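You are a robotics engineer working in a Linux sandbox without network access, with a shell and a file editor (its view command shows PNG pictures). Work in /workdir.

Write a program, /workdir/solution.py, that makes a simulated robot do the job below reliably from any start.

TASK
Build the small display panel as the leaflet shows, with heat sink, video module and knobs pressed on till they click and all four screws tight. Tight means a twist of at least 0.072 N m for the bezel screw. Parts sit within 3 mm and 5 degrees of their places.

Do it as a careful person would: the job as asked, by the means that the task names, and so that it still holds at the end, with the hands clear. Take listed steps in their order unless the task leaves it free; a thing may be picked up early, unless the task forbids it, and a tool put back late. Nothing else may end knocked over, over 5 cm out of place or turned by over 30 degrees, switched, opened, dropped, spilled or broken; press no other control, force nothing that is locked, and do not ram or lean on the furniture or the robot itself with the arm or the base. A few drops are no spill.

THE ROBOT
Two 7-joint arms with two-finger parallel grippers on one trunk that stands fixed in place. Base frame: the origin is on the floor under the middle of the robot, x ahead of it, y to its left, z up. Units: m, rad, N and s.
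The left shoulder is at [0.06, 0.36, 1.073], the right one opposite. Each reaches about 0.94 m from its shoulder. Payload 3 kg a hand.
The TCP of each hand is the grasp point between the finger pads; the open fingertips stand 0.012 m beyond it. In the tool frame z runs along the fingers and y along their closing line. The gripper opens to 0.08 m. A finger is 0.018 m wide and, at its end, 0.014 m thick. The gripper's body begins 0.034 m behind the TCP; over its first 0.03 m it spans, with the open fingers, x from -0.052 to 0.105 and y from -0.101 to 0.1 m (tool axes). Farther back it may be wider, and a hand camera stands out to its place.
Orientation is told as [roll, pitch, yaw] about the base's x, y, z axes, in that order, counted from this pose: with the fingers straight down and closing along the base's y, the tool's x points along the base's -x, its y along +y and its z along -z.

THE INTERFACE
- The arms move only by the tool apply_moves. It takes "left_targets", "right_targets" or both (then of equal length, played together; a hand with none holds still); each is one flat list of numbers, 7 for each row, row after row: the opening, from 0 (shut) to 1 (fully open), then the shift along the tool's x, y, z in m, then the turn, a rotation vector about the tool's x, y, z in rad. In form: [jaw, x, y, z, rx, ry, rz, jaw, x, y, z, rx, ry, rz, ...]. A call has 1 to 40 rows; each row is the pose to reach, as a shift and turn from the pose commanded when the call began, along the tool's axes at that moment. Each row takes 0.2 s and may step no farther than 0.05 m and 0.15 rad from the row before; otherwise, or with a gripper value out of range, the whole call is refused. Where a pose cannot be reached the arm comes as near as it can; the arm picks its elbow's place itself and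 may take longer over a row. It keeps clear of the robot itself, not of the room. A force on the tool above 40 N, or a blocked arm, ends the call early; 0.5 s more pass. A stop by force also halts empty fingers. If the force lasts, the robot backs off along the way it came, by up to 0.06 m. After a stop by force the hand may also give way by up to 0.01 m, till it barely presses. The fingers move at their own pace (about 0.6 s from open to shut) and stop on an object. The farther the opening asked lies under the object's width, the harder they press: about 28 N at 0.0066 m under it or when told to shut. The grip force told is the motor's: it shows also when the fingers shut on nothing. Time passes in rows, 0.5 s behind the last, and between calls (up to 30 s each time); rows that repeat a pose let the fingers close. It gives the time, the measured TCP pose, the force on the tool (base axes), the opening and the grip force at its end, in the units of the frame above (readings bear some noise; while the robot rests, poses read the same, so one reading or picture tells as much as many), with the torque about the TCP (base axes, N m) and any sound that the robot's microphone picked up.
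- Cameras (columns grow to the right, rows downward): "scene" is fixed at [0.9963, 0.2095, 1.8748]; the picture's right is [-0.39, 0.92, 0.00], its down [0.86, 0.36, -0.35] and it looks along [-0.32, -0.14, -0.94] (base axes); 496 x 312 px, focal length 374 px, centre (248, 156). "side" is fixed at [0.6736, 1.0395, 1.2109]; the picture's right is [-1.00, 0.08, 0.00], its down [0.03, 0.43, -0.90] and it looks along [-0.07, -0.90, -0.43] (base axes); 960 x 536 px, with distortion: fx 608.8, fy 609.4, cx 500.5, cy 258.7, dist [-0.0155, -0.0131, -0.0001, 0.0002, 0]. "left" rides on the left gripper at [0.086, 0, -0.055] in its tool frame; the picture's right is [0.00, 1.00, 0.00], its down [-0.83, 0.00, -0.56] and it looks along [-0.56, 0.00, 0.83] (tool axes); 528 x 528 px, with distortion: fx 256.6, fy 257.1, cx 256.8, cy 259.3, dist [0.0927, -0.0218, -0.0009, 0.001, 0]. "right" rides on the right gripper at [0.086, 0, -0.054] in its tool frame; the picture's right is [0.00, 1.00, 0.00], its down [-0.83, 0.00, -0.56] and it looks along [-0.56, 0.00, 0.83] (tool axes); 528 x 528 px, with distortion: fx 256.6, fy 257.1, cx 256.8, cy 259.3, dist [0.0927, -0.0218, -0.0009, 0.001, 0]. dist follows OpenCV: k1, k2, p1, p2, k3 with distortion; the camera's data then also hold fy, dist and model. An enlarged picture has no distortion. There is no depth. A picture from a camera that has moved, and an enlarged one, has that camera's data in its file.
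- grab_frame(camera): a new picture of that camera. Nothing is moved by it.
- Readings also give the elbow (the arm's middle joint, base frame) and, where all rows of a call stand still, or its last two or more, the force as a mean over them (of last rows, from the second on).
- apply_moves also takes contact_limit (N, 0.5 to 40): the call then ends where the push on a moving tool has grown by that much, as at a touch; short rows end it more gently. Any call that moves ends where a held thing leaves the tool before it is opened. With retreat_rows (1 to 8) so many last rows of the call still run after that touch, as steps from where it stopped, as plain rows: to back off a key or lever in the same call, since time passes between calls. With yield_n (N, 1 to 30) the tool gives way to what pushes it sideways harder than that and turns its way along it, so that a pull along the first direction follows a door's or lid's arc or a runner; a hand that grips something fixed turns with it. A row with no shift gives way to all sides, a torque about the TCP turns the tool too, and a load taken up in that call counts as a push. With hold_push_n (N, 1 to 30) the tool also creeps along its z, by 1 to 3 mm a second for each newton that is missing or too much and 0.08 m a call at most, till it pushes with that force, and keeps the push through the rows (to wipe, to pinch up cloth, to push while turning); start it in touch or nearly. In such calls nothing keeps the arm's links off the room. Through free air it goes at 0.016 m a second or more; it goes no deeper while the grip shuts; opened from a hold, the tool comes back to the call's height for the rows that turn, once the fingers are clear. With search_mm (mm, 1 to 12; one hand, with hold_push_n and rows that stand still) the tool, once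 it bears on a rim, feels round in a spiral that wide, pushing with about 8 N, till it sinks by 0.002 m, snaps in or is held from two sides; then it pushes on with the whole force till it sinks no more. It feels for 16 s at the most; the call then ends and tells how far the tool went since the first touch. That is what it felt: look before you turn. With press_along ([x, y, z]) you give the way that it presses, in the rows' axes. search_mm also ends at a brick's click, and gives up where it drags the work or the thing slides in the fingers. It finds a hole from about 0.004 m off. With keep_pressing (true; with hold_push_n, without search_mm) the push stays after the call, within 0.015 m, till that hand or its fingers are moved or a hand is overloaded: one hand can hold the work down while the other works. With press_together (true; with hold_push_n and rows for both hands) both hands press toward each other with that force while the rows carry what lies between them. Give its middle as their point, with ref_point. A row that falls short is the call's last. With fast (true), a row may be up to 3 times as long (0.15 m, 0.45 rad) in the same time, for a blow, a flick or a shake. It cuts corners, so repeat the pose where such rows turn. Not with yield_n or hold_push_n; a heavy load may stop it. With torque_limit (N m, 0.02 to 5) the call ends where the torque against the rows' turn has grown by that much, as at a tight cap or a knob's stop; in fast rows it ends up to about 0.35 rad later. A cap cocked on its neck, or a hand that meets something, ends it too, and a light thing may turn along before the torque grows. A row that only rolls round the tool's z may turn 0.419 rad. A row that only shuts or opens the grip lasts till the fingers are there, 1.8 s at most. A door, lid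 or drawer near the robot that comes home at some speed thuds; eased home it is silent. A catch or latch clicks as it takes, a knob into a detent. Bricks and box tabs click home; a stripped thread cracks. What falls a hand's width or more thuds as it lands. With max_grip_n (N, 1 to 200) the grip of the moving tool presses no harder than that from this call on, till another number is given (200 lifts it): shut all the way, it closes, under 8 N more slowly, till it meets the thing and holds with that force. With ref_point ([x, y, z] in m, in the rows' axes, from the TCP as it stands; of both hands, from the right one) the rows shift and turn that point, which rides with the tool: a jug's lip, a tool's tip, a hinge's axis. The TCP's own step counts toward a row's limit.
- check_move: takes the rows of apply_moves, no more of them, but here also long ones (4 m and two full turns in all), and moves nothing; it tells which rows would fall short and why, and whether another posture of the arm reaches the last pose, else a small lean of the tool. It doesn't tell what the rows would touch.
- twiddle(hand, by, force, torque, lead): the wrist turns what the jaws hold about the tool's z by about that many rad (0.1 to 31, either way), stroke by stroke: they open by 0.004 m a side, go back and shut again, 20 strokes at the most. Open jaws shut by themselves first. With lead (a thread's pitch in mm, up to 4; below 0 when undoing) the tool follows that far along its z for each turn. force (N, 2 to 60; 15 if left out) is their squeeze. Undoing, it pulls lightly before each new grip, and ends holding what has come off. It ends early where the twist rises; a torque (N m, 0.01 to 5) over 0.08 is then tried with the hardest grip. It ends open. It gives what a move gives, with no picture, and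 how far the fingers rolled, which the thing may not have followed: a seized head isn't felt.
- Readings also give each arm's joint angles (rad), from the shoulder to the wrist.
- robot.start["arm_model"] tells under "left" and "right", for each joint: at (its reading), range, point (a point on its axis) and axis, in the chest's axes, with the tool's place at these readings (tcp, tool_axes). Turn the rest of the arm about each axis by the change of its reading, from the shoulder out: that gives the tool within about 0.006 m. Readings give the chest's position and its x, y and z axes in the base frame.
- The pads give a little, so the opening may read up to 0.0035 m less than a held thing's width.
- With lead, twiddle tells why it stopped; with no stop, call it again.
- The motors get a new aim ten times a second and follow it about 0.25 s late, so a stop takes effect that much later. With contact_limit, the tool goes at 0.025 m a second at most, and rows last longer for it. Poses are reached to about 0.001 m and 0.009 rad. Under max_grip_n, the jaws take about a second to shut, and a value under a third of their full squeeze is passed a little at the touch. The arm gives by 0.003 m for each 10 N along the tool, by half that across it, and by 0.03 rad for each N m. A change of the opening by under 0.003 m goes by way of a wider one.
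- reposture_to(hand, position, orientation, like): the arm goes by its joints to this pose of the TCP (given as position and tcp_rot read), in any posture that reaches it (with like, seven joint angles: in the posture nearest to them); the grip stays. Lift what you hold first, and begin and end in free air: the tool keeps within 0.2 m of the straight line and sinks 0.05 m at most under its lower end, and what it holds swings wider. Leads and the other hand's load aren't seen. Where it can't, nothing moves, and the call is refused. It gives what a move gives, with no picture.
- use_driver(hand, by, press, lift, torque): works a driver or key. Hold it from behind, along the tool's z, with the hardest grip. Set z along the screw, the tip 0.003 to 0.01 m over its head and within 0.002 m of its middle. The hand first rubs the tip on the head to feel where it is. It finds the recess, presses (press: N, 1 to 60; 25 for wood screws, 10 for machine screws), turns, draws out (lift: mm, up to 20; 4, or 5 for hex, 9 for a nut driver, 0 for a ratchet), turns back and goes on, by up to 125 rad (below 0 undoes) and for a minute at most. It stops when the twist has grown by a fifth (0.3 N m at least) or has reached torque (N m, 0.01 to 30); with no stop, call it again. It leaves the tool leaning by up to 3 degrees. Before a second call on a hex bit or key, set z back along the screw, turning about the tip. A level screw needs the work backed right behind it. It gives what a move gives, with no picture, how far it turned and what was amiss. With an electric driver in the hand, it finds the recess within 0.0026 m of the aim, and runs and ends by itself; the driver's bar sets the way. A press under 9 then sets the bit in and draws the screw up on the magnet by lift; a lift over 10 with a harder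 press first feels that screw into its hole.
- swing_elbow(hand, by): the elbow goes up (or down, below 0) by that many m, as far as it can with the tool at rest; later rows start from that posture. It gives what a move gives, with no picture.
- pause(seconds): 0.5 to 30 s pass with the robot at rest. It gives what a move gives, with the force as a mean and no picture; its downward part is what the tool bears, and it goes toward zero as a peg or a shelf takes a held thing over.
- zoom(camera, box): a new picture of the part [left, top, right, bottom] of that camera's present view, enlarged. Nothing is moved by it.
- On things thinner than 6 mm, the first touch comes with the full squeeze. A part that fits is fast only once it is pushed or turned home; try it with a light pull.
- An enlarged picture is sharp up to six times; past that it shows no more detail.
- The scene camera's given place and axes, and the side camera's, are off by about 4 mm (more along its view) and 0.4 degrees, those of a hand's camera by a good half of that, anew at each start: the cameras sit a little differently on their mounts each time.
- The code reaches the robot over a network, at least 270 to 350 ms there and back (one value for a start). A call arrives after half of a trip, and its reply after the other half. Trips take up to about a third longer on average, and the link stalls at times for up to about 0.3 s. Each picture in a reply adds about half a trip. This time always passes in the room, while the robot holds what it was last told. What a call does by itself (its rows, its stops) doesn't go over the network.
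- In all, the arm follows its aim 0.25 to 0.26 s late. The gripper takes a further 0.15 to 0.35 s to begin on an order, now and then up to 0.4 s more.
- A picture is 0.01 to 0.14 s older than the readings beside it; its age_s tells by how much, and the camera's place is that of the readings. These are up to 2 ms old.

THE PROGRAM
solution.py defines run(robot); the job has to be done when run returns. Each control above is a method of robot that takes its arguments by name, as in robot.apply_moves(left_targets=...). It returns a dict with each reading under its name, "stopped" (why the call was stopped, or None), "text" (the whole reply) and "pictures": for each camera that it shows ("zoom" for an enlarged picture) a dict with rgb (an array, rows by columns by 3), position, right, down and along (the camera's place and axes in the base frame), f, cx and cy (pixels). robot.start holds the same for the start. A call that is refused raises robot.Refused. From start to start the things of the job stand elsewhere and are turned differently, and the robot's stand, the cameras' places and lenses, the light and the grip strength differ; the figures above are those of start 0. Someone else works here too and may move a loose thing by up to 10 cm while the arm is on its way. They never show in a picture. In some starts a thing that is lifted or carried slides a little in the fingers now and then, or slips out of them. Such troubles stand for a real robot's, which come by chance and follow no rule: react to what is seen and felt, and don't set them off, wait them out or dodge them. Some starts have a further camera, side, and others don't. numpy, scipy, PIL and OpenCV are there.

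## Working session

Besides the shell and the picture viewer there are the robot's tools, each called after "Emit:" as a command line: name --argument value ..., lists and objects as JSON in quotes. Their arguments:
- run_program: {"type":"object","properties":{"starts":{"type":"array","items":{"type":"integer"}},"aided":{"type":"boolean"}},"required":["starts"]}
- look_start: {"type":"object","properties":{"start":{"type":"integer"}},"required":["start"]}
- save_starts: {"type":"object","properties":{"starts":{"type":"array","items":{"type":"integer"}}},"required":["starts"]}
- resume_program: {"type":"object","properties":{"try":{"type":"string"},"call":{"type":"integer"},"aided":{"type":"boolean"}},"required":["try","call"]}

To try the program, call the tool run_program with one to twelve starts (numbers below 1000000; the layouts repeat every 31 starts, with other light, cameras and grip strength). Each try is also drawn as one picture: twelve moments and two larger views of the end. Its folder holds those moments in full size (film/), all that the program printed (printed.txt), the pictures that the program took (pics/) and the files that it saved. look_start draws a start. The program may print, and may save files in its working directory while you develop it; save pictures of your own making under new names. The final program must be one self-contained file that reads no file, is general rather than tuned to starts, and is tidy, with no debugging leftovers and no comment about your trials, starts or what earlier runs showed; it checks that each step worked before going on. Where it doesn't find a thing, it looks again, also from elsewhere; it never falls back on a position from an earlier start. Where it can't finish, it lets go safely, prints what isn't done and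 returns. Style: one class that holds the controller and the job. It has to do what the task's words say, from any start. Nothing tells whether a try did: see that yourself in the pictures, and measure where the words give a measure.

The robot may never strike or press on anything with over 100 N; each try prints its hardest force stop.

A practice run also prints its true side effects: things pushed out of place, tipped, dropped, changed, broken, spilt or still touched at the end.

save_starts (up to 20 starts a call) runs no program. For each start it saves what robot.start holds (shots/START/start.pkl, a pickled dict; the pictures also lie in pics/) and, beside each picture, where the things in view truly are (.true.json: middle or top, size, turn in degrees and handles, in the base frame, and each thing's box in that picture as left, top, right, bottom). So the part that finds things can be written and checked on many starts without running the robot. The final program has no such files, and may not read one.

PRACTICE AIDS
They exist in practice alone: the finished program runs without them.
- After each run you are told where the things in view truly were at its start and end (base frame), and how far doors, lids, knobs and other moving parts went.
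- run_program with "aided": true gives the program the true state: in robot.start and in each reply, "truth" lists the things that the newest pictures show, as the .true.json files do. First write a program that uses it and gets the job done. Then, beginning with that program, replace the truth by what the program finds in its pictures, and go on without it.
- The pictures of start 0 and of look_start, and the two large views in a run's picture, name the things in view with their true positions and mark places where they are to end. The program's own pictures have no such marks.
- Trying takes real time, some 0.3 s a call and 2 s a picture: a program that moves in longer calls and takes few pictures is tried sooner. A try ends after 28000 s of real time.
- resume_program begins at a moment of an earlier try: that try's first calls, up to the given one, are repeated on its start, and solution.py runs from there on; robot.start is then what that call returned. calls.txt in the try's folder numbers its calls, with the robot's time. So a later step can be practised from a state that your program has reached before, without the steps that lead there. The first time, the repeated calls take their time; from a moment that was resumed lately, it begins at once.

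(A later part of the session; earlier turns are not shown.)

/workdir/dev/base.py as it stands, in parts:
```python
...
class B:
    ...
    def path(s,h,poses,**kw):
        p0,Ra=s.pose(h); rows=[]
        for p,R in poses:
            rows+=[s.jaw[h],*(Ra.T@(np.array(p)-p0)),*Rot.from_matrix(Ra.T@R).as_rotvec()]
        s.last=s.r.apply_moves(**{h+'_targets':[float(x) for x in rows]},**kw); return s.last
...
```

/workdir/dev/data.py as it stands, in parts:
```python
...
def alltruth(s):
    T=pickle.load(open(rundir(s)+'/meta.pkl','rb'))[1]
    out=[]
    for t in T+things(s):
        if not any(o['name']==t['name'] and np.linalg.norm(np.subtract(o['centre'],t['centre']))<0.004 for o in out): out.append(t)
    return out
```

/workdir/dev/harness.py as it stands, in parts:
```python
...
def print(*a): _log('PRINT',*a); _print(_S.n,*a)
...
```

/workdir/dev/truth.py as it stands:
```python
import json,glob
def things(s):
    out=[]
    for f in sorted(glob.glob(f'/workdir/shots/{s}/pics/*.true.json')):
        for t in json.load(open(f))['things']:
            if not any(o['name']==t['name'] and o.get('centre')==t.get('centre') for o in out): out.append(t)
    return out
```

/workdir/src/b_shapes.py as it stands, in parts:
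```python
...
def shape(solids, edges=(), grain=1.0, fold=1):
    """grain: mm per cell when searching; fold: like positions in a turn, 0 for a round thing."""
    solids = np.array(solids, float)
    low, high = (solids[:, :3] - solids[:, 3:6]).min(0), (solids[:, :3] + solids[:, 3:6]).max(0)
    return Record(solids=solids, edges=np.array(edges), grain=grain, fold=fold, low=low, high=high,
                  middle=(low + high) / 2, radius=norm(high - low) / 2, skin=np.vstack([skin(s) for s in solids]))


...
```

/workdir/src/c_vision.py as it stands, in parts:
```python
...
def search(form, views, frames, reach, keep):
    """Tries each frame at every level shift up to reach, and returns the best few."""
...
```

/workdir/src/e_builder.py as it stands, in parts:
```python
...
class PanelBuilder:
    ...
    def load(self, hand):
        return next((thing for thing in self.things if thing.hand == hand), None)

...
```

```bash
cd /workdir && cat dev/dry.py dev/all.sh dev/mont.py; ls; ls pics | tail -5; ls start0/pics
```

```text
from lib import *
import time,os,lib
G=lib.__dict__
def layout(s):
    f='/workdir/dev/layout%d.pkl'%s
    if not os.path.exists(f):
        Q,M=pickle.load(open('cal.pkl','rb'))[s]; L=[('housing',Q),('nest',Q)]
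        for k in LARGE:
            P=pickle.load(open('big_%s.pkl'%k,'rb'))[s]; L.append((k,P))
            if k=='holder': L.append(('driver',shifted(P,5*Z)))
            if k=='bezel': L.append(('stand',P))
        for t in alltruth(s):
            k=NAME.get(t['name'])
            if k in SMALL:
                c=np.array(t['centre'])*1e3; F=SHAPES[k]; P=pose(*c[:2],t['foot_top_z'][0]*1e3,t['yaw'] or 0)
                vs=[make_view(loadpic(rundir(s)+'/'+f),h,M[h]) for n,i,h,f,_,tt in meta(s) if NAME.get(n,n)==k and tt and norm(np.array(tt['centre'])*1e3-c)<4]
                if vs and (t['tilt']>3 or k=='video'):
                    r=locate(F,vs[:1],attitudes(F,c,[0,80] if k=='screw' else [0,15,30,90]),5,(20,0.5,10)); P=r.pose
                    if t['tilt']>3: print(s,k,t['tilt'],round(tilt(P)),r.quality.round(2),t['centre'],t['foot_top_z'])
                L.append((k,P))
        pickle.dump(L,open(f,'wb'))
    return pickle.load(open(f,'rb'))
class Dry(PanelBuilder):
    def __init__(b,s):
        b.robot=Fake(); b.robot.Refused=ValueError; b.reading={}; b.aim={}; b.jaw={h:80 for h in HANDS}; b.lost={}; b.surveys=1; b.driver_home=None
        for h in HANDS: setpose(b,h,pose(430,1.35*SHOULDERS[h][1],HIGH)@DOWN)
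        b.things=[make_thing(*x) for x in layout(s)]; b.panel=b.things[0].pose; b.out=[]; b.n=0
    def find_housing(b): return True
    def survey(b): return True
    def send(b,h,poses,**o):
        prev=b.aim[h]
        for p in poses:
            d=difference(prev,p); prev=p; assert norm(d[:3])<50 and norm(d[3:])<0.15,d
        b.n+=len(poses); l=b.load(h); setpose(b,h,shifted(poses[-1],2*Z*('contact_limit' in o and l is not None)),b.w if l else None)
        if l: l.pose=b.aim[h]@l.held; l.fast=bool(RECIPES[l.kind].push)
        return 'torque grew' if 'torque_limit' in o else 'x' if o.get('contact_limit')==2.5 else ''
    def close_on(b,p,h,g,st): b.jaw[h]=0; b.w=g.width-1; p.held=inv(g.frame); p.hand=h; b.out.append('%s:%s%d/%d'%(p.kind[:3],h[0],round(180-tilt(g.frame)),round(180-tilt(b.aim[h]))))
    def zoom(b,h,*a): return Record(pose=b.aim[h]@pose(*EYE))
    close_up=zoom
    def look(b,h,p):
        if len(b.views_of(h,p,0))<2: b.out.append('ONEVIEW '+p.kind)
    def gauge(b,*a): pass
    def wound_up(b,h): return False
    def has_slid(b,p): return False
    def sight(b,d,s):
        v=b.views_of(other_hand(d.hand),s,0); c=middle(s); b.out.append('[l%d %s]'%(round(tilt(d.pose)),' '.join('%d,%d,%d'%(bearing(x.pose[:3,3]-c),angle(x.pose[:3,3]-c,Z),norm(x.pose[:3,3]-c)) for x in v))); return carry(s.pose,[0,0,15.7])
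if __name__=='__main__':
    S=[int(a) for a in sys.argv[1:]]
    for s in S: layout(s)
    G['search']=lambda *a: []; G['fit']=lambda form,frame,*a: Record(pose=frame,quality=1,evidence=-frame[2,3])
    for s in S:
        t=time.time(); b=Dry(s); G['print']=lambda x: x[:60] in b.out or b.out.append(x[:60]); b.build(); sys.stdout.write('%d rows %d cpu %d %s\n'%(s,b.n,time.time()-t,' '.join(b.out))); sys.stdout.flush()
cd /workdir/dev; (python3 dry.py 0 1 2 3 4 5 6 7 8 9 > /tmp/d1.txt 2>&1 &  python3 dry.py 10 11 12 13 14 15 16 17 18 19 > /tmp/d2.txt 2>&1; wait); cat /tmp/d1.txt /tmp/d2.txt | sed 's/\[l\([0-9]*\) [^]]*\]/l\1/g; s/ [a-z]*:[lr]0\/0//g' | cut -c1-260
import sys,cv2,numpy as np
def mont(files,out,cols=3,rot=False,size=528,gamma=1.0):
    ims=[]
    for f in files:
        im=cv2.imread(f) if isinstance(f,str) else f
        if im is None: continue
        if rot: im=im[::-1,::-1]
        s=size/max(im.shape[:2]); im=cv2.resize(im,None,fx=s,fy=s,interpolation=cv2.INTER_AREA if s<1 else cv2.INTER_CUBIC)
        if gamma!=1: im=((im/255.)**gamma*255).astype(np.uint8)
        c=np.zeros((size,size,3),np.uint8); c[:im.shape[0],:im.shape[1]]=im[:size,:size]
        if isinstance(f,str): cv2.putText(c,'/'.join(f.split('/')[-3:])[-40:],(3,14),0,0.45,(0,255,255),1)
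        ims.append(c)
    while len(ims)%cols: ims.append(np.zeros((size,size,3),np.uint8))
    cv2.imwrite(out,np.vstack([np.hstack(ims[i:i+cols]) for i in range(0,len(ims),cols)]))
if __name__=='__main__':
    import argparse
    a=argparse.ArgumentParser(); a.add_argument('files',nargs='+'); a.add_argument('-o',default='/tmp/m.png'); a.add_argument('-c',type=int,default=3); a.add_argument('-r',action='store_true'); a.add_argument('-s',type=int,default=528); a.add_argument('-g',type=float,default=1.0)
    a=a.parse_args(); mont(a.files,a.o,a.c,a.r,a.s,a.g)
dev
pics
runs
shots
solution.py
src
start0
t_knob.png
t_screw.png
t_sink.png
t_speaker.png
t_video.png
000_left.json
000_left.png
000_right.json
000_right.png
000_scene.json
000_scene.png
000_side.json
000_side.png
```

View /workdir/runs/033_start5/film.png

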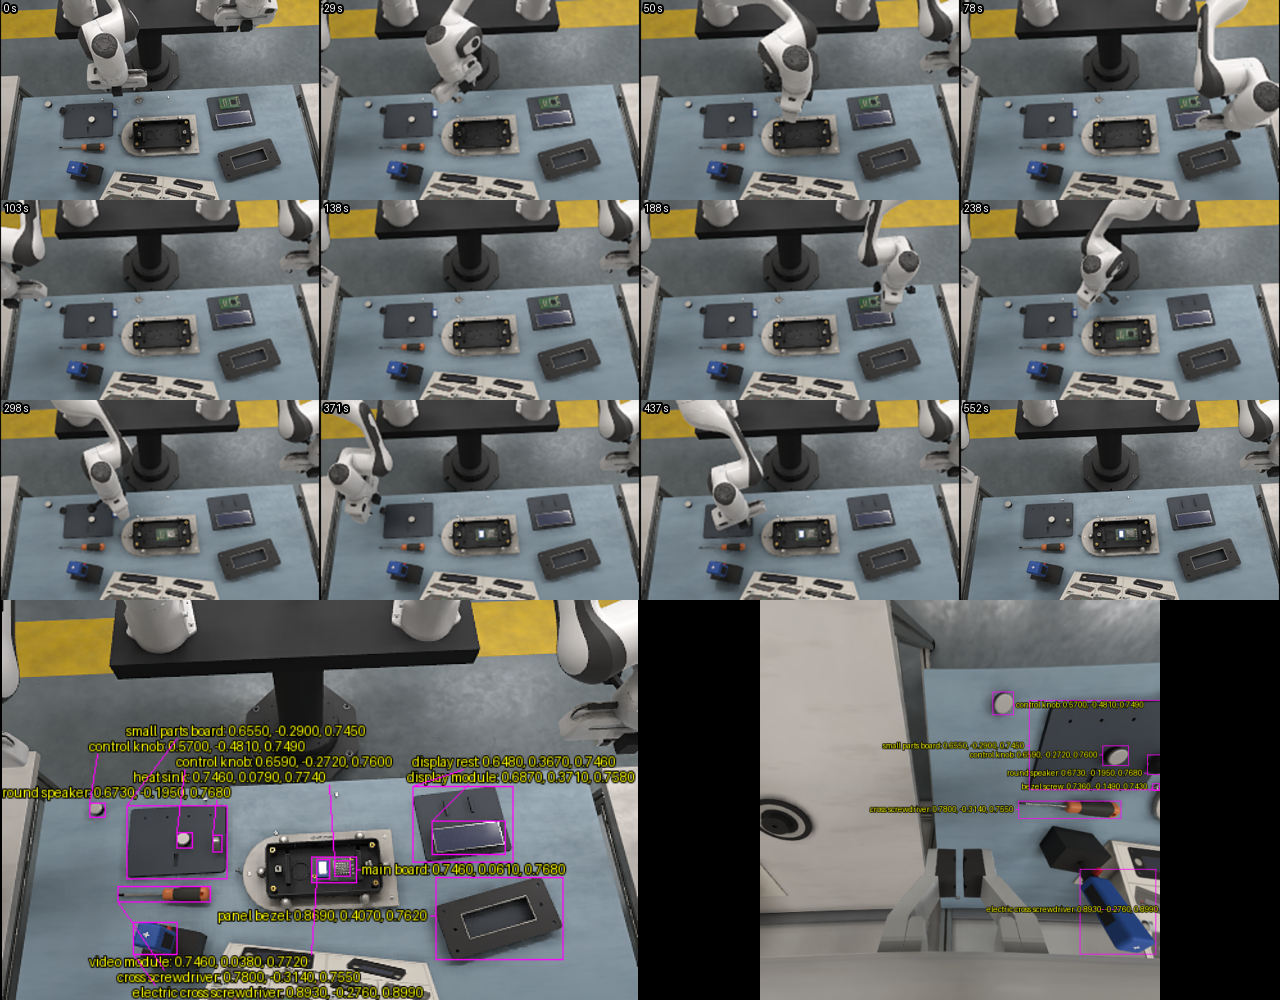

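```bash
cd /workdir; dev/lg 033_start5 240 420 170
```

```text
 240  423 identify nothing at [ 599.7 -314.   750. ] 
 243  429 identify nothing at [ 716.1 -287.   750. ] 
 244  429 identify nothing at [ 599.  -264.5  750. ] 
 245  429 identify nothing at [ 599.8 -214.   750. ] 
 246  429 identify speaker q0.77 e2.8 (674.8 -205.8 753.2 y-5.4 t18.4) 
 246  429 survey ([], 'saved 246') 
 250  435 !! install the speaker is not where it was
 281  474 hunt speaker [[ 674.  -203.6  760.3]] -> speaker (776.2 -268.3 755.7 y178.4 t135.3) cpu 11
 285  483 look speaker right q0.54 e0.6 rel (310.9 30.5 12.5 y-90.7 t119.6) T-err [ 96.4 -76.3  -5.2] tilt 90 foot 747 
 285  483 plan None 
 285  483 plan None 
 285  483 plan None 
 285  483 plan speaker right w34 cost 36.1 grip 86 pick [  1.5 -33.9 126.9] 
 290  516    .mv right 4 z 770.9 F [-0.9  0.4  0.5] w 42.5   
 291  522 !! close_on the fingers missed the speaker
 291  522 !! install the fingers missed the speaker
 299  534 look speaker right q0.79 e1.7 rel (304.9 43.6 -15.9 y-88.2 t121.3) T-err [109.6 -70.6 -33.9] tilt 90 foot 747 
 299  534 plan None 
 299  534 plan None 
 299  534 plan None 
 299  534 plan None 
 299  534 !! install no hand can grip the speaker
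 299  534 !! install the right camera finds no view of the speaker
 299  534 !! install the right camera finds no view of the speaker
 299  534 !! install the right camera finds no view of the speaker
```

```bash
cd /workdir && dev/lg 033_start5 192 232 170; ls runs/033_start5/v02[0-5]*; ls runs/033_start5/pics | sed -n 1,400p | grep png | tail -42 | tr '\n' ' '; ls runs/031_start1/v0* | tail -12
```

```text
 192  358 press_home True 
 192  358 install ('video', '=========', 'saved 192') 
 200  370 look speaker right q0.86 e5.1 rel (442.5 -138.8 -7.2 y87.7 t32.6) T-err [-0.1 -0.3 -1.9] tilt 33 foot 736 
 200  370 plan speaker right w34 cost 2.2 grip 0 pick [32.6  0.5 32.9] 
 204  374    .mv right 4 z 764.9 F [ 0.1 -1.2 -0.1] w 41.2   
 205  380 close_on w 32.9 hover q0.81 e3.2 off [-0.01 -0.71 1.46|-0.1 0.0 -0.1] 
 208  386 !! install the speaker slipped out of the fingers
 210  386    .mv right z 813.2 F [-1.1  0.5  0.7] w 0.0  r1 the held thing left the tool 
 210  387 !! hunt the right hand did not arrive
 210  387 !! install the right hand did not arrive
runs/033_start5/v0200_speaker_0_q86.jpg
runs/033_start5/v0200_speaker_1_q86.jpg
runs/033_start5/v0203_speaker_0_q81.jpg
runs/033_start5/v0246_speaker_0_q76.jpg
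runs/033_start5/v0250_speaker_0_q35.jpg
runs/033_start5/v0250_speaker_0_q38.jpg
runs/033_start5/v0250_speaker_0_q47.jpg
runs/033_start5/v0250_speaker_1_q35.jpg
runs/033_start5/v0250_speaker_1_q38.jpg
runs/033_start5/v0250_speaker_1_q47.jpg
runs/033_start5/v0251_speaker_0_q55.jpg
runs/033_start5/v0254_speaker_0_q31.jpg
runs/033_start5/v0255_speaker_0_q57.jpg
runs/033_start5/v0258_speaker_0_q26.jpg
runs/033_start5/v0259_speaker_0_q66.jpg
204_zoom.png 205_zoom.png 214_zoom.png 217_zoom.png 218_zoom.png 230_zoom.png 234_zoom.png 237_zoom.png 250_zoom.png 253_zoom.png 256_zoom.png 259_zoom.png 265_zoom.png 268_zoom.png 271_zoom.png 274_zoom.png 275_zoom.png 276_zoom.png 279_zoom.png 280_zoom.png 281_zoom.png 282_zoom.png 283_zoom.png 286_zoom.png 287_zoom.png 291_zoom.png 292_zoom.png 295_zoom.png 296_zoom.png 299_zoom.png 300_zoom.png 303_zoom.png 306_zoom.png 310_zoom.png 313_zoom.png 316_zoom.png 319_zoom.png 320_zoom.png 323_zoom.png 328_zoom.png 335_zoom.png 338_zoom.png runs/031_start1/v0386_video_0_q55.jpg
runs/031_start1/v0388_video_0_q56.jpg
runs/031_start1/v0389_video_0_q55.jpg
runs/031_start1/v0442_video_0_q53.jpg
runs/031_start1/v0444_video_0_q58.jpg
runs/031_start1/v0445_video_0_q57.jpg
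runs/031_start1/v0446_video_0_q57.jpg
runs/031_start1/v0447_video_0_q56.jpg
runs/031_start1/v0503_video_0_q52.jpg
runs/031_start1/v0505_video_0_q54.jpg
runs/031_start1/v0506_video_0_q56.jpg
runs/031_start1/v0507_video_0_q54.jpg
```

```bash
cd /workdir && python3 dev/mont.py -o pics/m.png -c 3 -s 420 runs/033_start5/v0200_speaker_0_q86.jpg runs/033_start5/v0246_speaker_0_q76.jpg runs/033_start5/v0250_speaker_0_q47.jpg runs/033_start5/v0250_speaker_1_q47.jpg runs/033_start5/v0250_speaker_0_q38.jpg runs/033_start5/v0250_speaker_1_q38.jpg
```

```text
(no output)
```

View /workdir/pics/m.png

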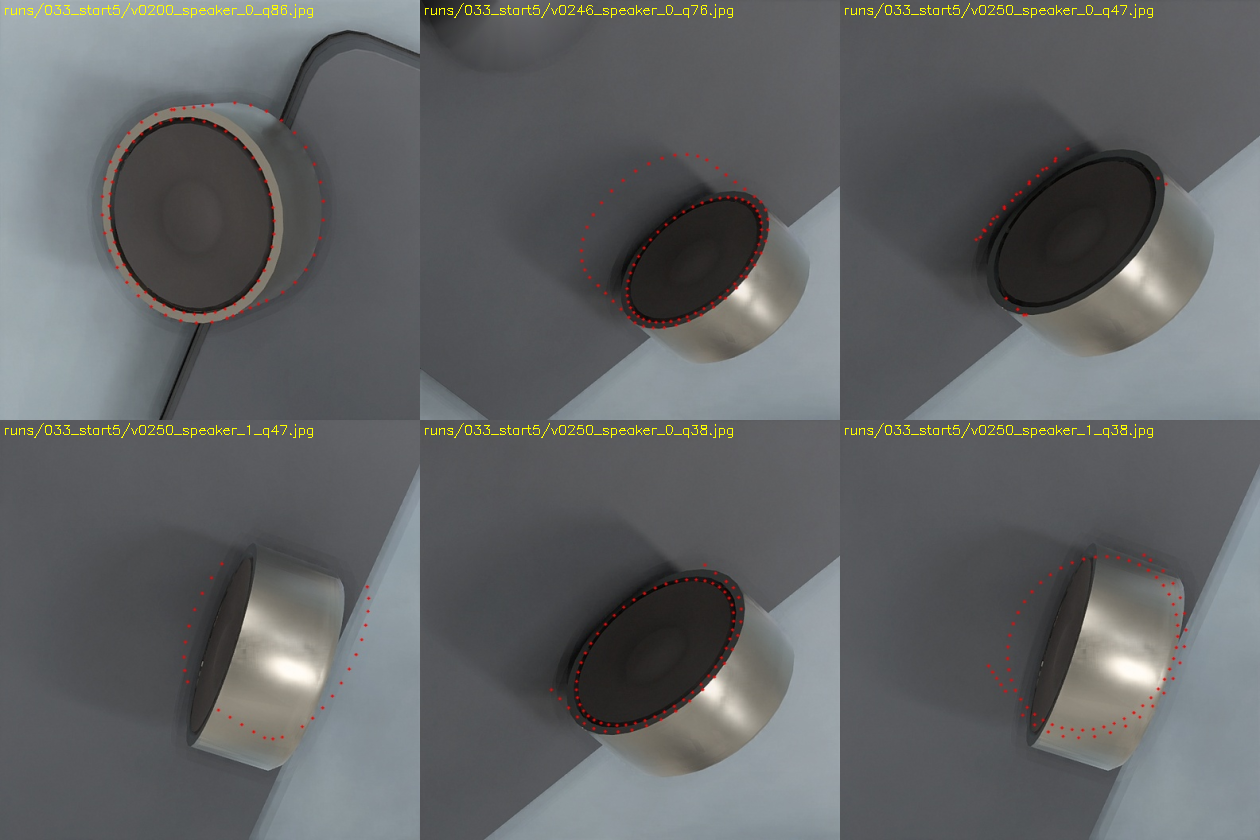

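```bash
cd /workdir && grep -H -E "slipped|has_slid [a-z]+ True" runs/*/log.txt | grep -v PRINT | cut -c1-170; grep -h -c "" runs/033_*/calls.txt; for s in 4 6 9 10 11; do tail -1 runs/033_start$s/log.txt; done
```

```text
runs/031_start1/log.txt: 178  306 !! install the video slipped out of the fingers
runs/031_start2/log.txt: 103  168 has_slid board True q0.94 e6.8 [-0.13 0.01 -0.51|-3.1 -0.7 -0.4] T-err [-0.  -1.3 -0.6] tilt 3 foot 802 at [  0.  -0. -13.] 
runs/031_start2/log.txt: 405  664 has_slid driver True q0.97 e4.6 [0.22 2.11 -0.74|-0.5 0.4 0.4] T-err [  0.3   0.3 -42.7] tilt 1 foot 904 at [ 25. -32. -25.] 
runs/031_start2/log.txt: 425  702 has_slid driver True q0.94 e4.3 [1.40 -1.40 -1.26|0.1 0.6 -0.4] T-err [  0.7   0.1 -43. ] tilt 0 foot 904 at [ 23. -33. -25.] 
runs/031_start2/log.txt: 447  743 has_slid driver True q0.95 e4.4 [0.89 -0.11 -1.13|0.6 0.2 0.8] T-err [  0.9   0.3 -42.5] tilt 0 foot 903 at [ 33. -24. -25.] 
runs/031_start3/log.txt: 127  242 has_slid sink True q0.92 e6.3 [-0.78 -1.43 0.27|0.0 0.3 -0.1] T-err [-0.6 -0.1  0. ] tilt 0 foot 785 at [  0.  -0. -23.] 
runs/031_start8/log.txt: 460  819 has_slid driver True q0.95 e4.3 [1.59 -0.02 -2.24|0.4 0.8 0.4] T-err [ -0.4  -0.4 -43.5] tilt 0 foot 904 at [ 27. -29. -25.] 
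runs/031_start8/log.txt: 497  895 has_slid driver True q0.96 e4.5 [0.76 0.82 -1.24|0.2 0.4 0.6] T-err [ -0.7  -0.  -43.9] tilt 1 foot 905 at [ 35. -22. -24.] 
runs/032_start3/log.txt: 217  402 !! install the speaker slipped out of the fingers
runs/032_start3/log.txt:    self.lose(load, "slipped out of the fingers")
runs/032_start3/log.txt:RuntimeError: the speaker slipped out of the fingers
runs/033_start10/log.txt: 277  489 has_slid screw True q0.83 e4.2 [1.65 1.36 -0.84|-3.8 0.1 21.0] T-err [ 0.2  1.3 -0.5] tilt 4 foot 815 at [ 0.  0. -6.] 
runs/033_start10/log.txt: 312  550 has_slid screw True q0.81 e4.1 [-0.97 0.88 1.07|-2.0 -0.1 1.0] T-err [-0.6  1.3 -0.8] tilt 3 foot 811 at [ 0. -0. -6.] 
runs/033_start10/log.txt: 398  694 has_slid driver True q0.96 e4.4 [-0.02 1.15 -1.34|0.2 0.3 0.5] T-err [ -1.1  -0.3 -42.8] tilt 0 foot 904 at [ 34. -29. -25.] 
runs/033_start10/log.txt: 433  759 has_slid driver True q0.96 e4.5 [2.08 -0.73 -1.70|-0.1 0.8 -0.2] T-err [ -0.4  -0.3 -42.5] tilt 0 foot 900 at [ 30. -34. -45.] 
runs/033_start10/log.txt: 455  797 has_slid driver True q0.97 e3.8 [1.94 -0.11 -1.70|0.6 0.6 0.4] T-err [  7.8   5.5 -41.3] tilt 13 foot 893 at [ 37. -47. -45.] 
runs/033_start10/log.txt: 543  962 has_slid knob True q0.87 e3.9 [0.95 0.06 -1.58|-1.1 -1.0 -4.8] T-err [-1.  -1.2 -0.5] tilt 0 foot 829 at [ 11. -11. -29.] 
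runs/033_start11/log.txt: 354  702 has_slid screw True q0.95 e5.3 [-0.15 -1.76 0.43|2.4 0.1 -6.8] T-err [ 0.6 -0.5  0.2] tilt 3 foot 813 at [-0. -0.  2.] 
runs/033_start11/log.txt: 389  795 has_slid screw True q0.80 e2.7 [-2.20 -0.83 -1.99|-4.6 14.9 -0.5] T-err [-3.   0.8 -1.5] tilt 82 foot 751 at [   0.   -5. -109.] 
runs/033_start11/log.txt: 392  799 has_slid screw True q0.83 e2.7 [-2.34 0.09 -1.69|1.9 14.7 0.1] T-err [-5.   0.9 -1.5] tilt 80 foot 752 at [   5.   -2. -110.] 
runs/033_start11/log.txt: 414  869 has_slid screw True q0.73 e2.5 [-5.62 0.58 5.22|0.5 5.3 -0.5] T-err [ 3.9 -1.1 -6. ] tilt 64 foot 748 at [ 0. 16. 59.] 
runs/033_start11/log.txt: 417  872 has_slid screw True q0.67 e1.9 [-1.00 0.80 2.04|1.6 5.1 -4.3] T-err [ 5.6 -0.7 -6.7] tilt 69 foot 755 at [-0. 11. 58.] 
runs/033_start11/log.txt: 420  876 has_slid screw True q0.72 e2.2 [4.97 0.14 -2.33|2.3 10.6 0.4] T-err [ 2.3  0.4 -2.1] tilt 74 foot 756 at [ 1.  6. 54.] 
runs/033_start11/log.txt: 480 1012 has_slid driver True q0.95 e4.3 [-0.54 -1.63 -0.12|0.4 0.1 0.0] T-err [  0.6   0.4 -42.7] tilt 0 foot 904 at [ 30. -27. -25.] 
runs/033_start11/log.txt: 540 1125 has_slid driver True q0.92 e4.0 [2.12 1.26 -2.07|-0.6 0.7 -0.1] T-err [  1.2  -0.  -43.6] tilt 0 foot 903 at [ 35. -19. -25.] 
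runs/033_start11/log.txt: 560 1163 has_slid driver True q0.91 e3.9 [1.24 0.60 -2.19|0.6 0.5 1.0] T-err [  0.7  -0.6 -42.7] tilt 1 foot 904 at [ 25. -33. -45.] 
runs/033_start11/log.txt: 581 1202 has_slid driver True q0.89 e3.8 [1.71 -1.03 -0.82|-0.0 0.7 -0.4] T-err [  1.   -1.3 -43.1] tilt 1 foot 910 at [ 10. -40. -43.] 
runs/033_start11/log.txt: 626 1273 has_slid knob True q0.89 e3.8 [1.28 -1.13 -0.80|0.3 -0.0 -13.6] T-err [ 0.4 -0.1 -1.3] tilt 1 foot 830 at [-0. -0.  2.] 
runs/033_start11/log.txt: 668 1350 has_slid knob True q0.92 e4.1 [2.26 -0.46 -2.00|-4.0 -2.3 -7.0] T-err [-2.1 -2.3  0.1] tilt 0 foot 830 at [ 21. -22. -39.] 
runs/033_start16/log.txt: 152  410 has_slid board True q0.91 e6.5 [-0.70 -0.80 -0.61|2.9 -0.5 -0.3] T-err [-1.1 -0.1 -0.5] tilt 3 foot 804 at [  0.   0. -18.] 
runs/033_start16/log.txt: 185  481 has_slid sink True q0.79 e4.8 [-3.78 0.31 3.12|0.2 0.1 -0.0] T-err [-0.2  4.9 -0.3] tilt 0 foot 783 at [-0. -0. 16.] 
runs/033_start16/log.txt: 213  526 has_slid sink True q0.93 e6.5 [-1.44 -0.52 -0.68|-0.3 -0.3 0.1] T-err [-0.7 -1.1 -0.6] tilt 1 foot 786 at [ -1.  -0. -19.] 
runs/033_start16/log.txt: 348  753 has_slid bezel True q0.92 e6.2 [-1.36 -1.20 -0.38|-0.5 -0.0 -0.0] T-err [-0.9 -1.7  0.2] tilt 1 foot 828 at [ -0.  -0. -13.] 
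runs/033_start16/log.txt: 554 1131 has_slid driver True q0.96 e4.5 [1.00 1.11 -1.26|-0.3 0.1 0.0] T-err [ -0.    0.1 -44. ] tilt 0 foot 904 at [ 33. -23. -25.] 
runs/033_start16/log.txt: 574 1165 has_slid driver True q0.96 e4.5 [1.55 -0.79 -1.29|-0.4 0.6 -0.8] T-err [  0.    0.2 -43.8] tilt 0 foot 905 at [ 32. -25. -25.] 
runs/033_start4/log.txt: 147  271 has_slid sink True q0.80 e4.9 [-1.22 -0.84 0.76|0.6 0.6 2.0] T-err [ 0.4  1.1 -0.3] tilt 1 foot 754 at [21. -6. -6.] 
runs/033_start4/log.txt: 149  274 !! install the sink slipped out of the fingers
runs/033_start4/log.txt: 537  914 has_slid driver True q0.95 e4.4 [0.22 0.07 -2.01|-0.9 0.6 -0.9] T-err [  0.2   0.6 -43.6] tilt 0 foot 905 at [ 36. -28. -25.] 
runs/033_start4/log.txt: 557  950 has_slid driver True q0.91 e3.9 [1.65 0.32 -0.52|-0.2 0.5 0.0] T-err [  0.8  -0.1 -44.5] tilt 0 foot 909 at [ 25. -39. -15.] 
runs/033_start4/log.txt: 621 1057 has_slid knob True q0.87 e3.9 [1.11 -0.08 -1.76|-1.4 -0.3 -7.6] T-err [-0.3 -0.5 -1.1] tilt 1 foot 831 at [  4.  -3. -33.] 
runs/033_start5/log.txt: 129  248 has_slid sink True q0.90 e6.2 [0.75 -0.38 2.97|-0.4 1.7 0.2] T-err [-0.3 -0.1 -1. ] tilt 2 foot 782 at [ -0.  -0. -23.] 
runs/033_start5/log.txt: 208  386 !! install the speaker slipped out of the fingers
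runs/033_start6/log.txt: 137  271 has_slid sink True q0.75 e4.4 [2.18 0.26 -1.85|-3.0 1.9 -4.4] T-err [ 0.7  1.9 -0.8] tilt 2 foot 753 at [ 23.  -8. -20.] 
runs/033_start6/log.txt: 160  312 has_slid sink True q0.92 e6.4 [-1.04 0.96 0.33|0.0 -0.1 -0.3] T-err [ 0.7 -0.6 -0.3] tilt 0 foot 785 at [ -0.  -0. -27.] 
runs/033_start6/log.txt: 344  666 has_slid screw True q0.88 e4.7 [-0.06 1.67 0.48|-4.9 0.1 -0.2] T-err [ 0.7  0.7 -0.6] tilt 5 foot 814 at [ 0.  0. -3.] 
runs/033_start6/log.txt: 464  879 has_slid driver True q0.96 e4.5 [0.19 1.44 -1.05|-0.6 0.4 -0.0] T-err [  0.4   0.8 -43.4] tilt 0 foot 903 at [ 33. -31. -25.] 
runs/033_start6/log.txt: 500  949 has_slid driver True q0.93 e4.2 [0.84 -0.85 -0.76|0.8 0.4 0.6] T-err [  1.1   0.8 -43.1] tilt 0 foot 902 at [ 40. -23. -25.] 
runs/033_start6/log.txt: 520  985 has_slid driver True q0.96 e4.5 [1.94 0.26 -1.59|0.2 0.6 0.2] T-err [  0.2   0.1 -43.5] tilt 0 foot 903 at [ 28. -36. -44.] 
runs/033_start6/log.txt: 540 1024 has_slid driver True q0.95 e4.4 [1.11 -0.39 -0.96|-1.0 0.4 -1.0] T-err [  0.5   0.2 -43. ] tilt 0 foot 908 at [ -5. -46. -61.] 
runs/033_start7/log.txt: 255  460 has_slid speaker True q0.86 e4.2 [1.15 0.09 -1.48|-0.9 -1.3 -8.8] T-err [ 0.   1.1 -0.6] tilt 1 foot 779 at [-5. -1. -7.] 
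runs/033_start7/log.txt: 258  464 has_slid speaker True q0.82 e4.0 [-1.51 0.04 0.86|-0.4 -0.7 -5.8] T-err [-0.1 -0.9 -2.3] tilt 0 foot 780 at [ -4.   0. -15.] 
runs/033_start7/log.txt: 261  468 has_slid speaker True q0.88 e4.5 [1.68 0.25 -0.33|-0.4 0.7 -9.7] T-err [ 0.2  0.1 -1. ] tilt 1 foot 780 at [-3. -0. -6.] 
runs/033_start7/log.txt: 287  506 !! install the display slipped out of the fingers
runs/033_start7/log.txt: 352  615 has_slid screw True q0.84 e4.4 [1.13 0.50 -1.10|-1.1 -0.4 -5.8] T-err [ 0.2  1.3 -0.9] tilt 1 foot 816 at [ 0. -0. -4.] 
runs/033_start7/log.txt: 386  667 has_slid screw True q0.94 e5.2 [2.45 0.31 -1.81|-0.9 -0.2 -9.3] T-err [-0.  -1.4 -1. ] tilt 1 foot 815 at [0. 0. 3.] 
runs/033_start7/log.txt: 417  719 has_slid screw True q0.85 e4.5 [1.68 0.53 -2.46|-5.5 0.2 -5.0] T-err [-2.  -0.9 -0.4] tilt 4 foot 816 at [ 10. -17. -39.] 
runs/033_start7/log.txt: 483  841 has_slid driver True q0.92 e4.1 [1.66 0.48 0.12|0.8 0.1 0.9] T-err [ -1.1   0.  -44.7] tilt 0 foot 901 at [ 32. -31. -25.] 
runs/033_start9/log.txt: 419  788 has_slid driver True q0.95 e4.3 [0.90 0.24 -1.85|-0.1 0.5 -0.2] T-err [ -0.1  -0.1 -43.2] tilt 0 foot 905 at [ 27. -30. -25.] 
runs/033_start9/log.txt: 476  896 has_slid driver True q0.96 e4.5 [1.58 0.34 -2.02|-0.0 0.8 0.5] T-err [  0.1  -0.8 -42.6] tilt 1 foot 909 at [40. -0. 32.] 
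runs/033_start9/log.txt: 505  947 has_slid knob True q0.87 e3.8 [1.50 0.32 -1.64|0.1 0.7 9.3] T-err [ 0.2 -0.3 -0.5] tilt 1 foot 830 at [0. 0. 6.] 
569
719
646
648
301
650
593
568
 648 1106 PRINT END pictures 166 real 1279 cpu 112
 650 1238 PRINT END pictures 159 real 1387 cpu 122
 568 1052 PRINT END pictures 141 real 1339 cpu 185
 569 1015 PRINT END pictures 145 real 1240 cpu 80
 719 1448 PRINT END pictures 178 real 1669 cpu 215
```

```bash
cd /workdir && python3 - <<'E'
import pickle,numpy as np,glob
for s in range(20):
    d=pickle.load(open(f'shots/{s}/start.pkl','rb')); p=d['pictures']['scene']
    R=np.array([p['right'],p['down'],p['along']]); 
    P=np.array([[x,y,.75] for x in (.5,.7,.9) for y in (-.55,0,.5)]); L=(P-p['position'])@R.T; uv=L[:,:2]/L[:,2:]*p['f']+[p['cx'],p['cy']]
    h,w=p['rgb'].shape[:2]
    print(s,np.round(p['position'],2),(w,h),round(p['f']),''.join('x' if 0<u<w and 0<v<h else '.' for u,v in uv),'mm/px %.1f'%(L[4,2]/p['f']*1e3),'side' in d['pictures'])
E
```

```text
0 [1.   0.21 1.87] (496, 312) 374 xxxxxxxxx mm/px 3.2 True
1 [ 0.8  -0.06  1.9 ] (496, 312) 391 xxx.xx.xx mm/px 3.0 True
2 [ 0.74 -0.29  1.89] (496, 312) 292 xxxxxxxxx mm/px 4.0 True
3 [0.63 0.07 1.9 ] (496, 312) 270 xxxxxxxxx mm/px 4.3 True
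4 [ 0.32 -0.12  2.23] (496, 312) 429 xxxxxxxxx mm/px 3.6 True
5 [1.01 0.02 1.87] (496, 312) 401 xxxxxxxxx mm/px 2.9 True
6 [0.31 0.19 2.26] (496, 312) 429 xxxxxxxxx mm/px 3.7 True
7 [ 0.4  -0.77  1.27] (496, 312) 346 .xx.xx.xx mm/px 2.8 True
8 [1.1  0.02 2.19] (496, 312) 429 xxxxxxxxx mm/px 3.5 True
9 [ 0.42 -1.05  1.1 ] (496, 312) 398 xxxxxx.xx mm/px 2.8 True
10 [ 0.52 -0.86  1.09] (496, 312) 391 .xx.xx.xx mm/px 2.4 True
11 [0.92 0.01 1.88] (496, 312) 359 xxxxxxxxx mm/px 3.2 True
12 [ 0.42 -0.94  1.1 ] (496, 312) 379 .xxxxxxxx mm/px 2.8 True
13 [ 0.07 -0.84  1.1 ] (496, 312) 406 xxxxxx.xx mm/px 2.7 True
14 [ 0.52 -0.34  1.93] (496, 312) 233 xxxxxxxxx mm/px 5.3 True
15 [-0.03  0.66  1.44] (496, 312) 398 xxxxxxxxx mm/px 3.0 True
16 [0.49 0.04 1.91] (496, 312) 362 xxxxxxxxx mm/px 3.3 True
17 [ 0.25 -0.85  1.15] (496, 312) 365 .xxxxx.xx mm/px 2.8 True
18 [ 0.33 -0.89  1.23] (496, 312) 388 .xxxxx.xx mm/px 2.8 True
19 [0.78 0.25 1.91] (496, 312) 309 xxxxxxxxx mm/px 3.8 True
```

```bash
cd /workdir && grep -H " look " runs/03[123]*/log.txt | grep -v '!!' | python3 -c "
import sys,re,collections
d=collections.defaultdict(list)
for l in sys.stdin:
    m=re.search(r'runs/(\S+)/log.txt:\s*(\d+).*look (\w+) \w+ q(\S+) e(\S+) rel \((\S+) (\S+) (\S+) y\S+ t(\S+)\)',l)
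    d[m[3]].append((float(m[4]),float(m[5]),m[1][2:].replace('_start','s')+':'+m[2],round(float(m[8])),round(float(m[9]))))
for k,v in d.items():
    v.sort(); print(k,len(v),'median',v[len(v)//2][:2],v[:6])
"; python3 - <<'E'
import sys; sys.path.insert(0,'dev')
from data import *
for k in ('panel housing','panel bezel','display module','main board'):
    print(k,[[t['yaw'] for t in alltruth(s) if t['name']==k][0] for s in range(20)])
print(alltruth(0)[3])
E
cat dev/data.py; dev/lg 033_start11 480 540 150 | grep -E "mv|sight|bit" | head -30
```

```text
board 24 median (0.96, 9.7) [(0.79, 6.7, '3s16:166', 10, 1), (0.87, 8.5, '3s16:142', 0, 1), (0.89, 8.5, '1s3:111', 9, 0), (0.9, 8.6, '1s2:116', 9, 0), (0.91, 8.8, '3s4:117', 9, 1), (0.94, 9.3, '3s11:111', 9, 1)]
sink 29 median (0.92, 9.5) [(0.76, 6.5, '1s3:142', 12, 0), (0.76, 6.6, '3s16:228', 14, 1), (0.8, 7.1, '3s6:148', -14, 0), (0.81, 7.5, '1s8:142', 13, 0), (0.82, 7.5, '1s1:119', -14, 1), (0.82, 7.5, '1s8:121', -14, 1)]
video 27 median (0.98, 7.9) [(0.61, 2.6, '3s7:176', -10, 1), (0.8, 5.4, '1s8:202', 12, 1), (0.89, 5.8, '1s2:165', -13, 1), (0.89, 6.7, '3s6:188', -14, 1), (0.94, 7.3, '1s8:160', -14, 1), (0.97, 7.6, '3s11:159', -14, 0)]
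speaker 24 median (0.92, 6.6) [(0.54, 0.6, '3s5:285', 12, 120), (0.71, 3.8, '3s11:216', 4, 1), (0.72, 4.4, '1s2:200', -14, 0), (0.79, 1.7, '3s5:299', -16, 121), (0.8, 4.5, '3s16:303', 3, 1), (0.82, 5.1, '3s6:269', 3, 1)]
display 19 median (0.96, 9.9) [(0.87, 8.3, '1s2:249', 30, 0), (0.9, 8.9, '3s9:225', -2, 0), (0.91, 9.2, '1s2:230', -1, 0), (0.92, 9.3, '3s16:312', 0, 1), (0.93, 9.5, '1s8:251', 0, 1), (0.95, 9.6, '3s16:332', 30, 1)]
bezel 18 median (0.93, 11.1) [(0.89, 10.2, '1s8:299', 42, 1), (0.9, 10.5, '3s10:240', 5, 0), (0.9, 10.5, '3s9:271', 41, 1), (0.9, 10.6, '3s9:251', 5, 0), (0.92, 10.9, '3s11:275', 40, 0), (0.92, 11.0, '1s2:256', 5, 0)]
screw 75 median (0.76, 4.9) [(0.55, 2.2, '3s7:407', -16, 4), (0.56, 2.3, '3s11:344', -14, 0), (0.57, 1.0, '3s11:403', -8, 99), (0.57, 2.5, '3s16:397', -15, 0), (0.58, 2.6, '3s16:428', -13, 2), (0.62, 3.0, '3s16:421', 40, 2)]
driver 17 median (0.96, 8.0) [(0.86, 6.5, '3s7:473', -8, 0), (0.87, 6.6, '3s16:605', -8, 1), (0.89, 6.9, '1s2:395', -8, 0), (0.89, 6.9, '3s6:554', -9, 1), (0.9, 7.0, '3s6:454', -8, 0), (0.93, 7.6, '3s10:388', -8, 0)]
knob 44 median (0.81, 4.8) [(0.6, 2.3, '3s16:616', -16, 1), (0.63, 2.6, '3s4:636', 45, 2), (0.67, 3.1, '3s16:644', -16, 1), (0.67, 3.2, '1s8:561', 47, 4), (0.68, 3.2, '3s16:640', -16, 1), (0.7, 3.3, '3s16:620', -16, 1)]
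panel housing [-90.0, -90.0, -90.0, -90.0, -90.0, -90.0, -90.0, -90.0, -90.0, -90.0, -90.0, -90.0, -90.0, -90.0, -90.0, -90.0, -90.0, -90.0, -90.0, -90.0]
panel bezel [-84.0, -100.0, -100.0, -84.0, -87.0, -78.0, -87.0, -82.0, -92.0, -81.0, -101.0, -109.0, -85.0, -84.0, -114.0, -86.0, -89.0, -86.0, -86.0, -84.0]
display module [-98.0, -89.0, -96.0, -90.0, -91.0, -86.0, -92.0, -85.0, -92.0, -87.0, -89.0, -97.0, -91.0, -92.0, -95.0, -91.0, -91.0, -95.0, -80.0, -85.0]
main board [-98.0, -89.0, -96.0, -90.0, -91.0, -86.0, -92.0, -85.0, -92.0, -87.0, -89.0, -97.0, -91.0, -92.0, -95.0, -91.0, -91.0, -95.0, -80.0, -85.0]
{'name': 'panel bezel', 'centre': [0.83, 0.459, 0.762], 'size': [0.25, 0.116, 0.007], 'yaw': -84.0, 'tilt': 0, 'foot_top_z': [0.759, 0.766], 'station': 0}
import pickle,json,cv2,glob,numpy as np,sys
sys.path.insert(0,'/workdir/dev')
from truth import things
def rundir(s): return '/workdir/runs/%s_start%d'%('019' if s<10 else '020',s)
def loadpic(name):
    d=json.load(open(name+'.json')); d['rgb']=cv2.imread(name+'.png')[:,:,::-1].copy(); return d
def meta(s): return pickle.load(open(rundir(s)+'/meta.pkl','rb'))[0]
def alltruth(s):
    T=pickle.load(open(rundir(s)+'/meta.pkl','rb'))[1]
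    out=[]
    for t in T+things(s):
        if not any(o['name']==t['name'] and np.linalg.norm(np.subtract(o['centre'],t['centre']))<0.004 for o in out): out.append(t)
    return out
 489 1025 sight q0.87 e5.2 [-0.10 0.60 0.00|-0.0 -0.0 9.0] lean 0 screw (109.3 -40.9 37.9 y153.5 t1.5) T-err [ 0.5 -0.1 -1.2] tilt 0 foot 793 
 491 1028    .mv right 2.5 z 1010.7 F [ 0.3  0.  -3.8] w 42.3  r6 touch 
 491 1030 set_bit [ 0.  -0.4  0.2] 
 492 1030    .mv right 12 0.15 z 1006.0 F [-0.1 -0.7 -0.1] w 42.0  r27 torque 
 506 1059 sight q0.88 e5.2 [-1.85 -0.14 -0.00|-0.0 -0.0 17.5] lean 0 screw (108.2 43.2 39.1 y91.5 t1.3) T-err [-0.3  1.4 -0. ] tilt 0 foot 793 
 508 1061    .mv right 2.5 z 1010.5 F [ 1.1 -0.1 -3.3] w 42.0  r7 touch 
 510 1065    .mv right 2.5 z 1012.1 F [-0.3  0.5 -2.9] w 42.0  r6 touch 
 512 1069    .mv right 2.5 z 1010.3 F [ 0.3 -0.3 -2.9] w 42.0  r9 touch 
 514 1073    .mv right 2.5 z 1010.1 F [ 0.9  0.2 -1.7] w 42.0  r8 touch 
 516 1077    .mv right 2.5 z 1011.9 F [-0.3 -0.1 -3.3] w 42.0  r6 touch 
 516 1079 !! tighten the bit does not land in the screw
 528 1099 sight q0.79 e4.2 [-1.63 0.66 0.00|0.0 -0.0 31.7] lean 0 screw (109.0 43.2 39.4 y95.7 t5.0) T-err [-0.3  0.1  0.3] tilt 0 foot 793 
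 530 1101    .mv right 2.5 z 1010.9 F [-0.5  0.  -3.1] w 42.0  r7 touch 
 532 1105    .mv right 2.5 z 1010.0 F [-0.1 -0.3 -3. ] w 42.0  r8 touch 
 532 1108 set_bit [-0.6  0.3  2.3] 
 533 1108    .mv right 12 0.15 z 1005.4 F [ 0.3  0.9 -0.4] w 42.0  r26 torque 
```

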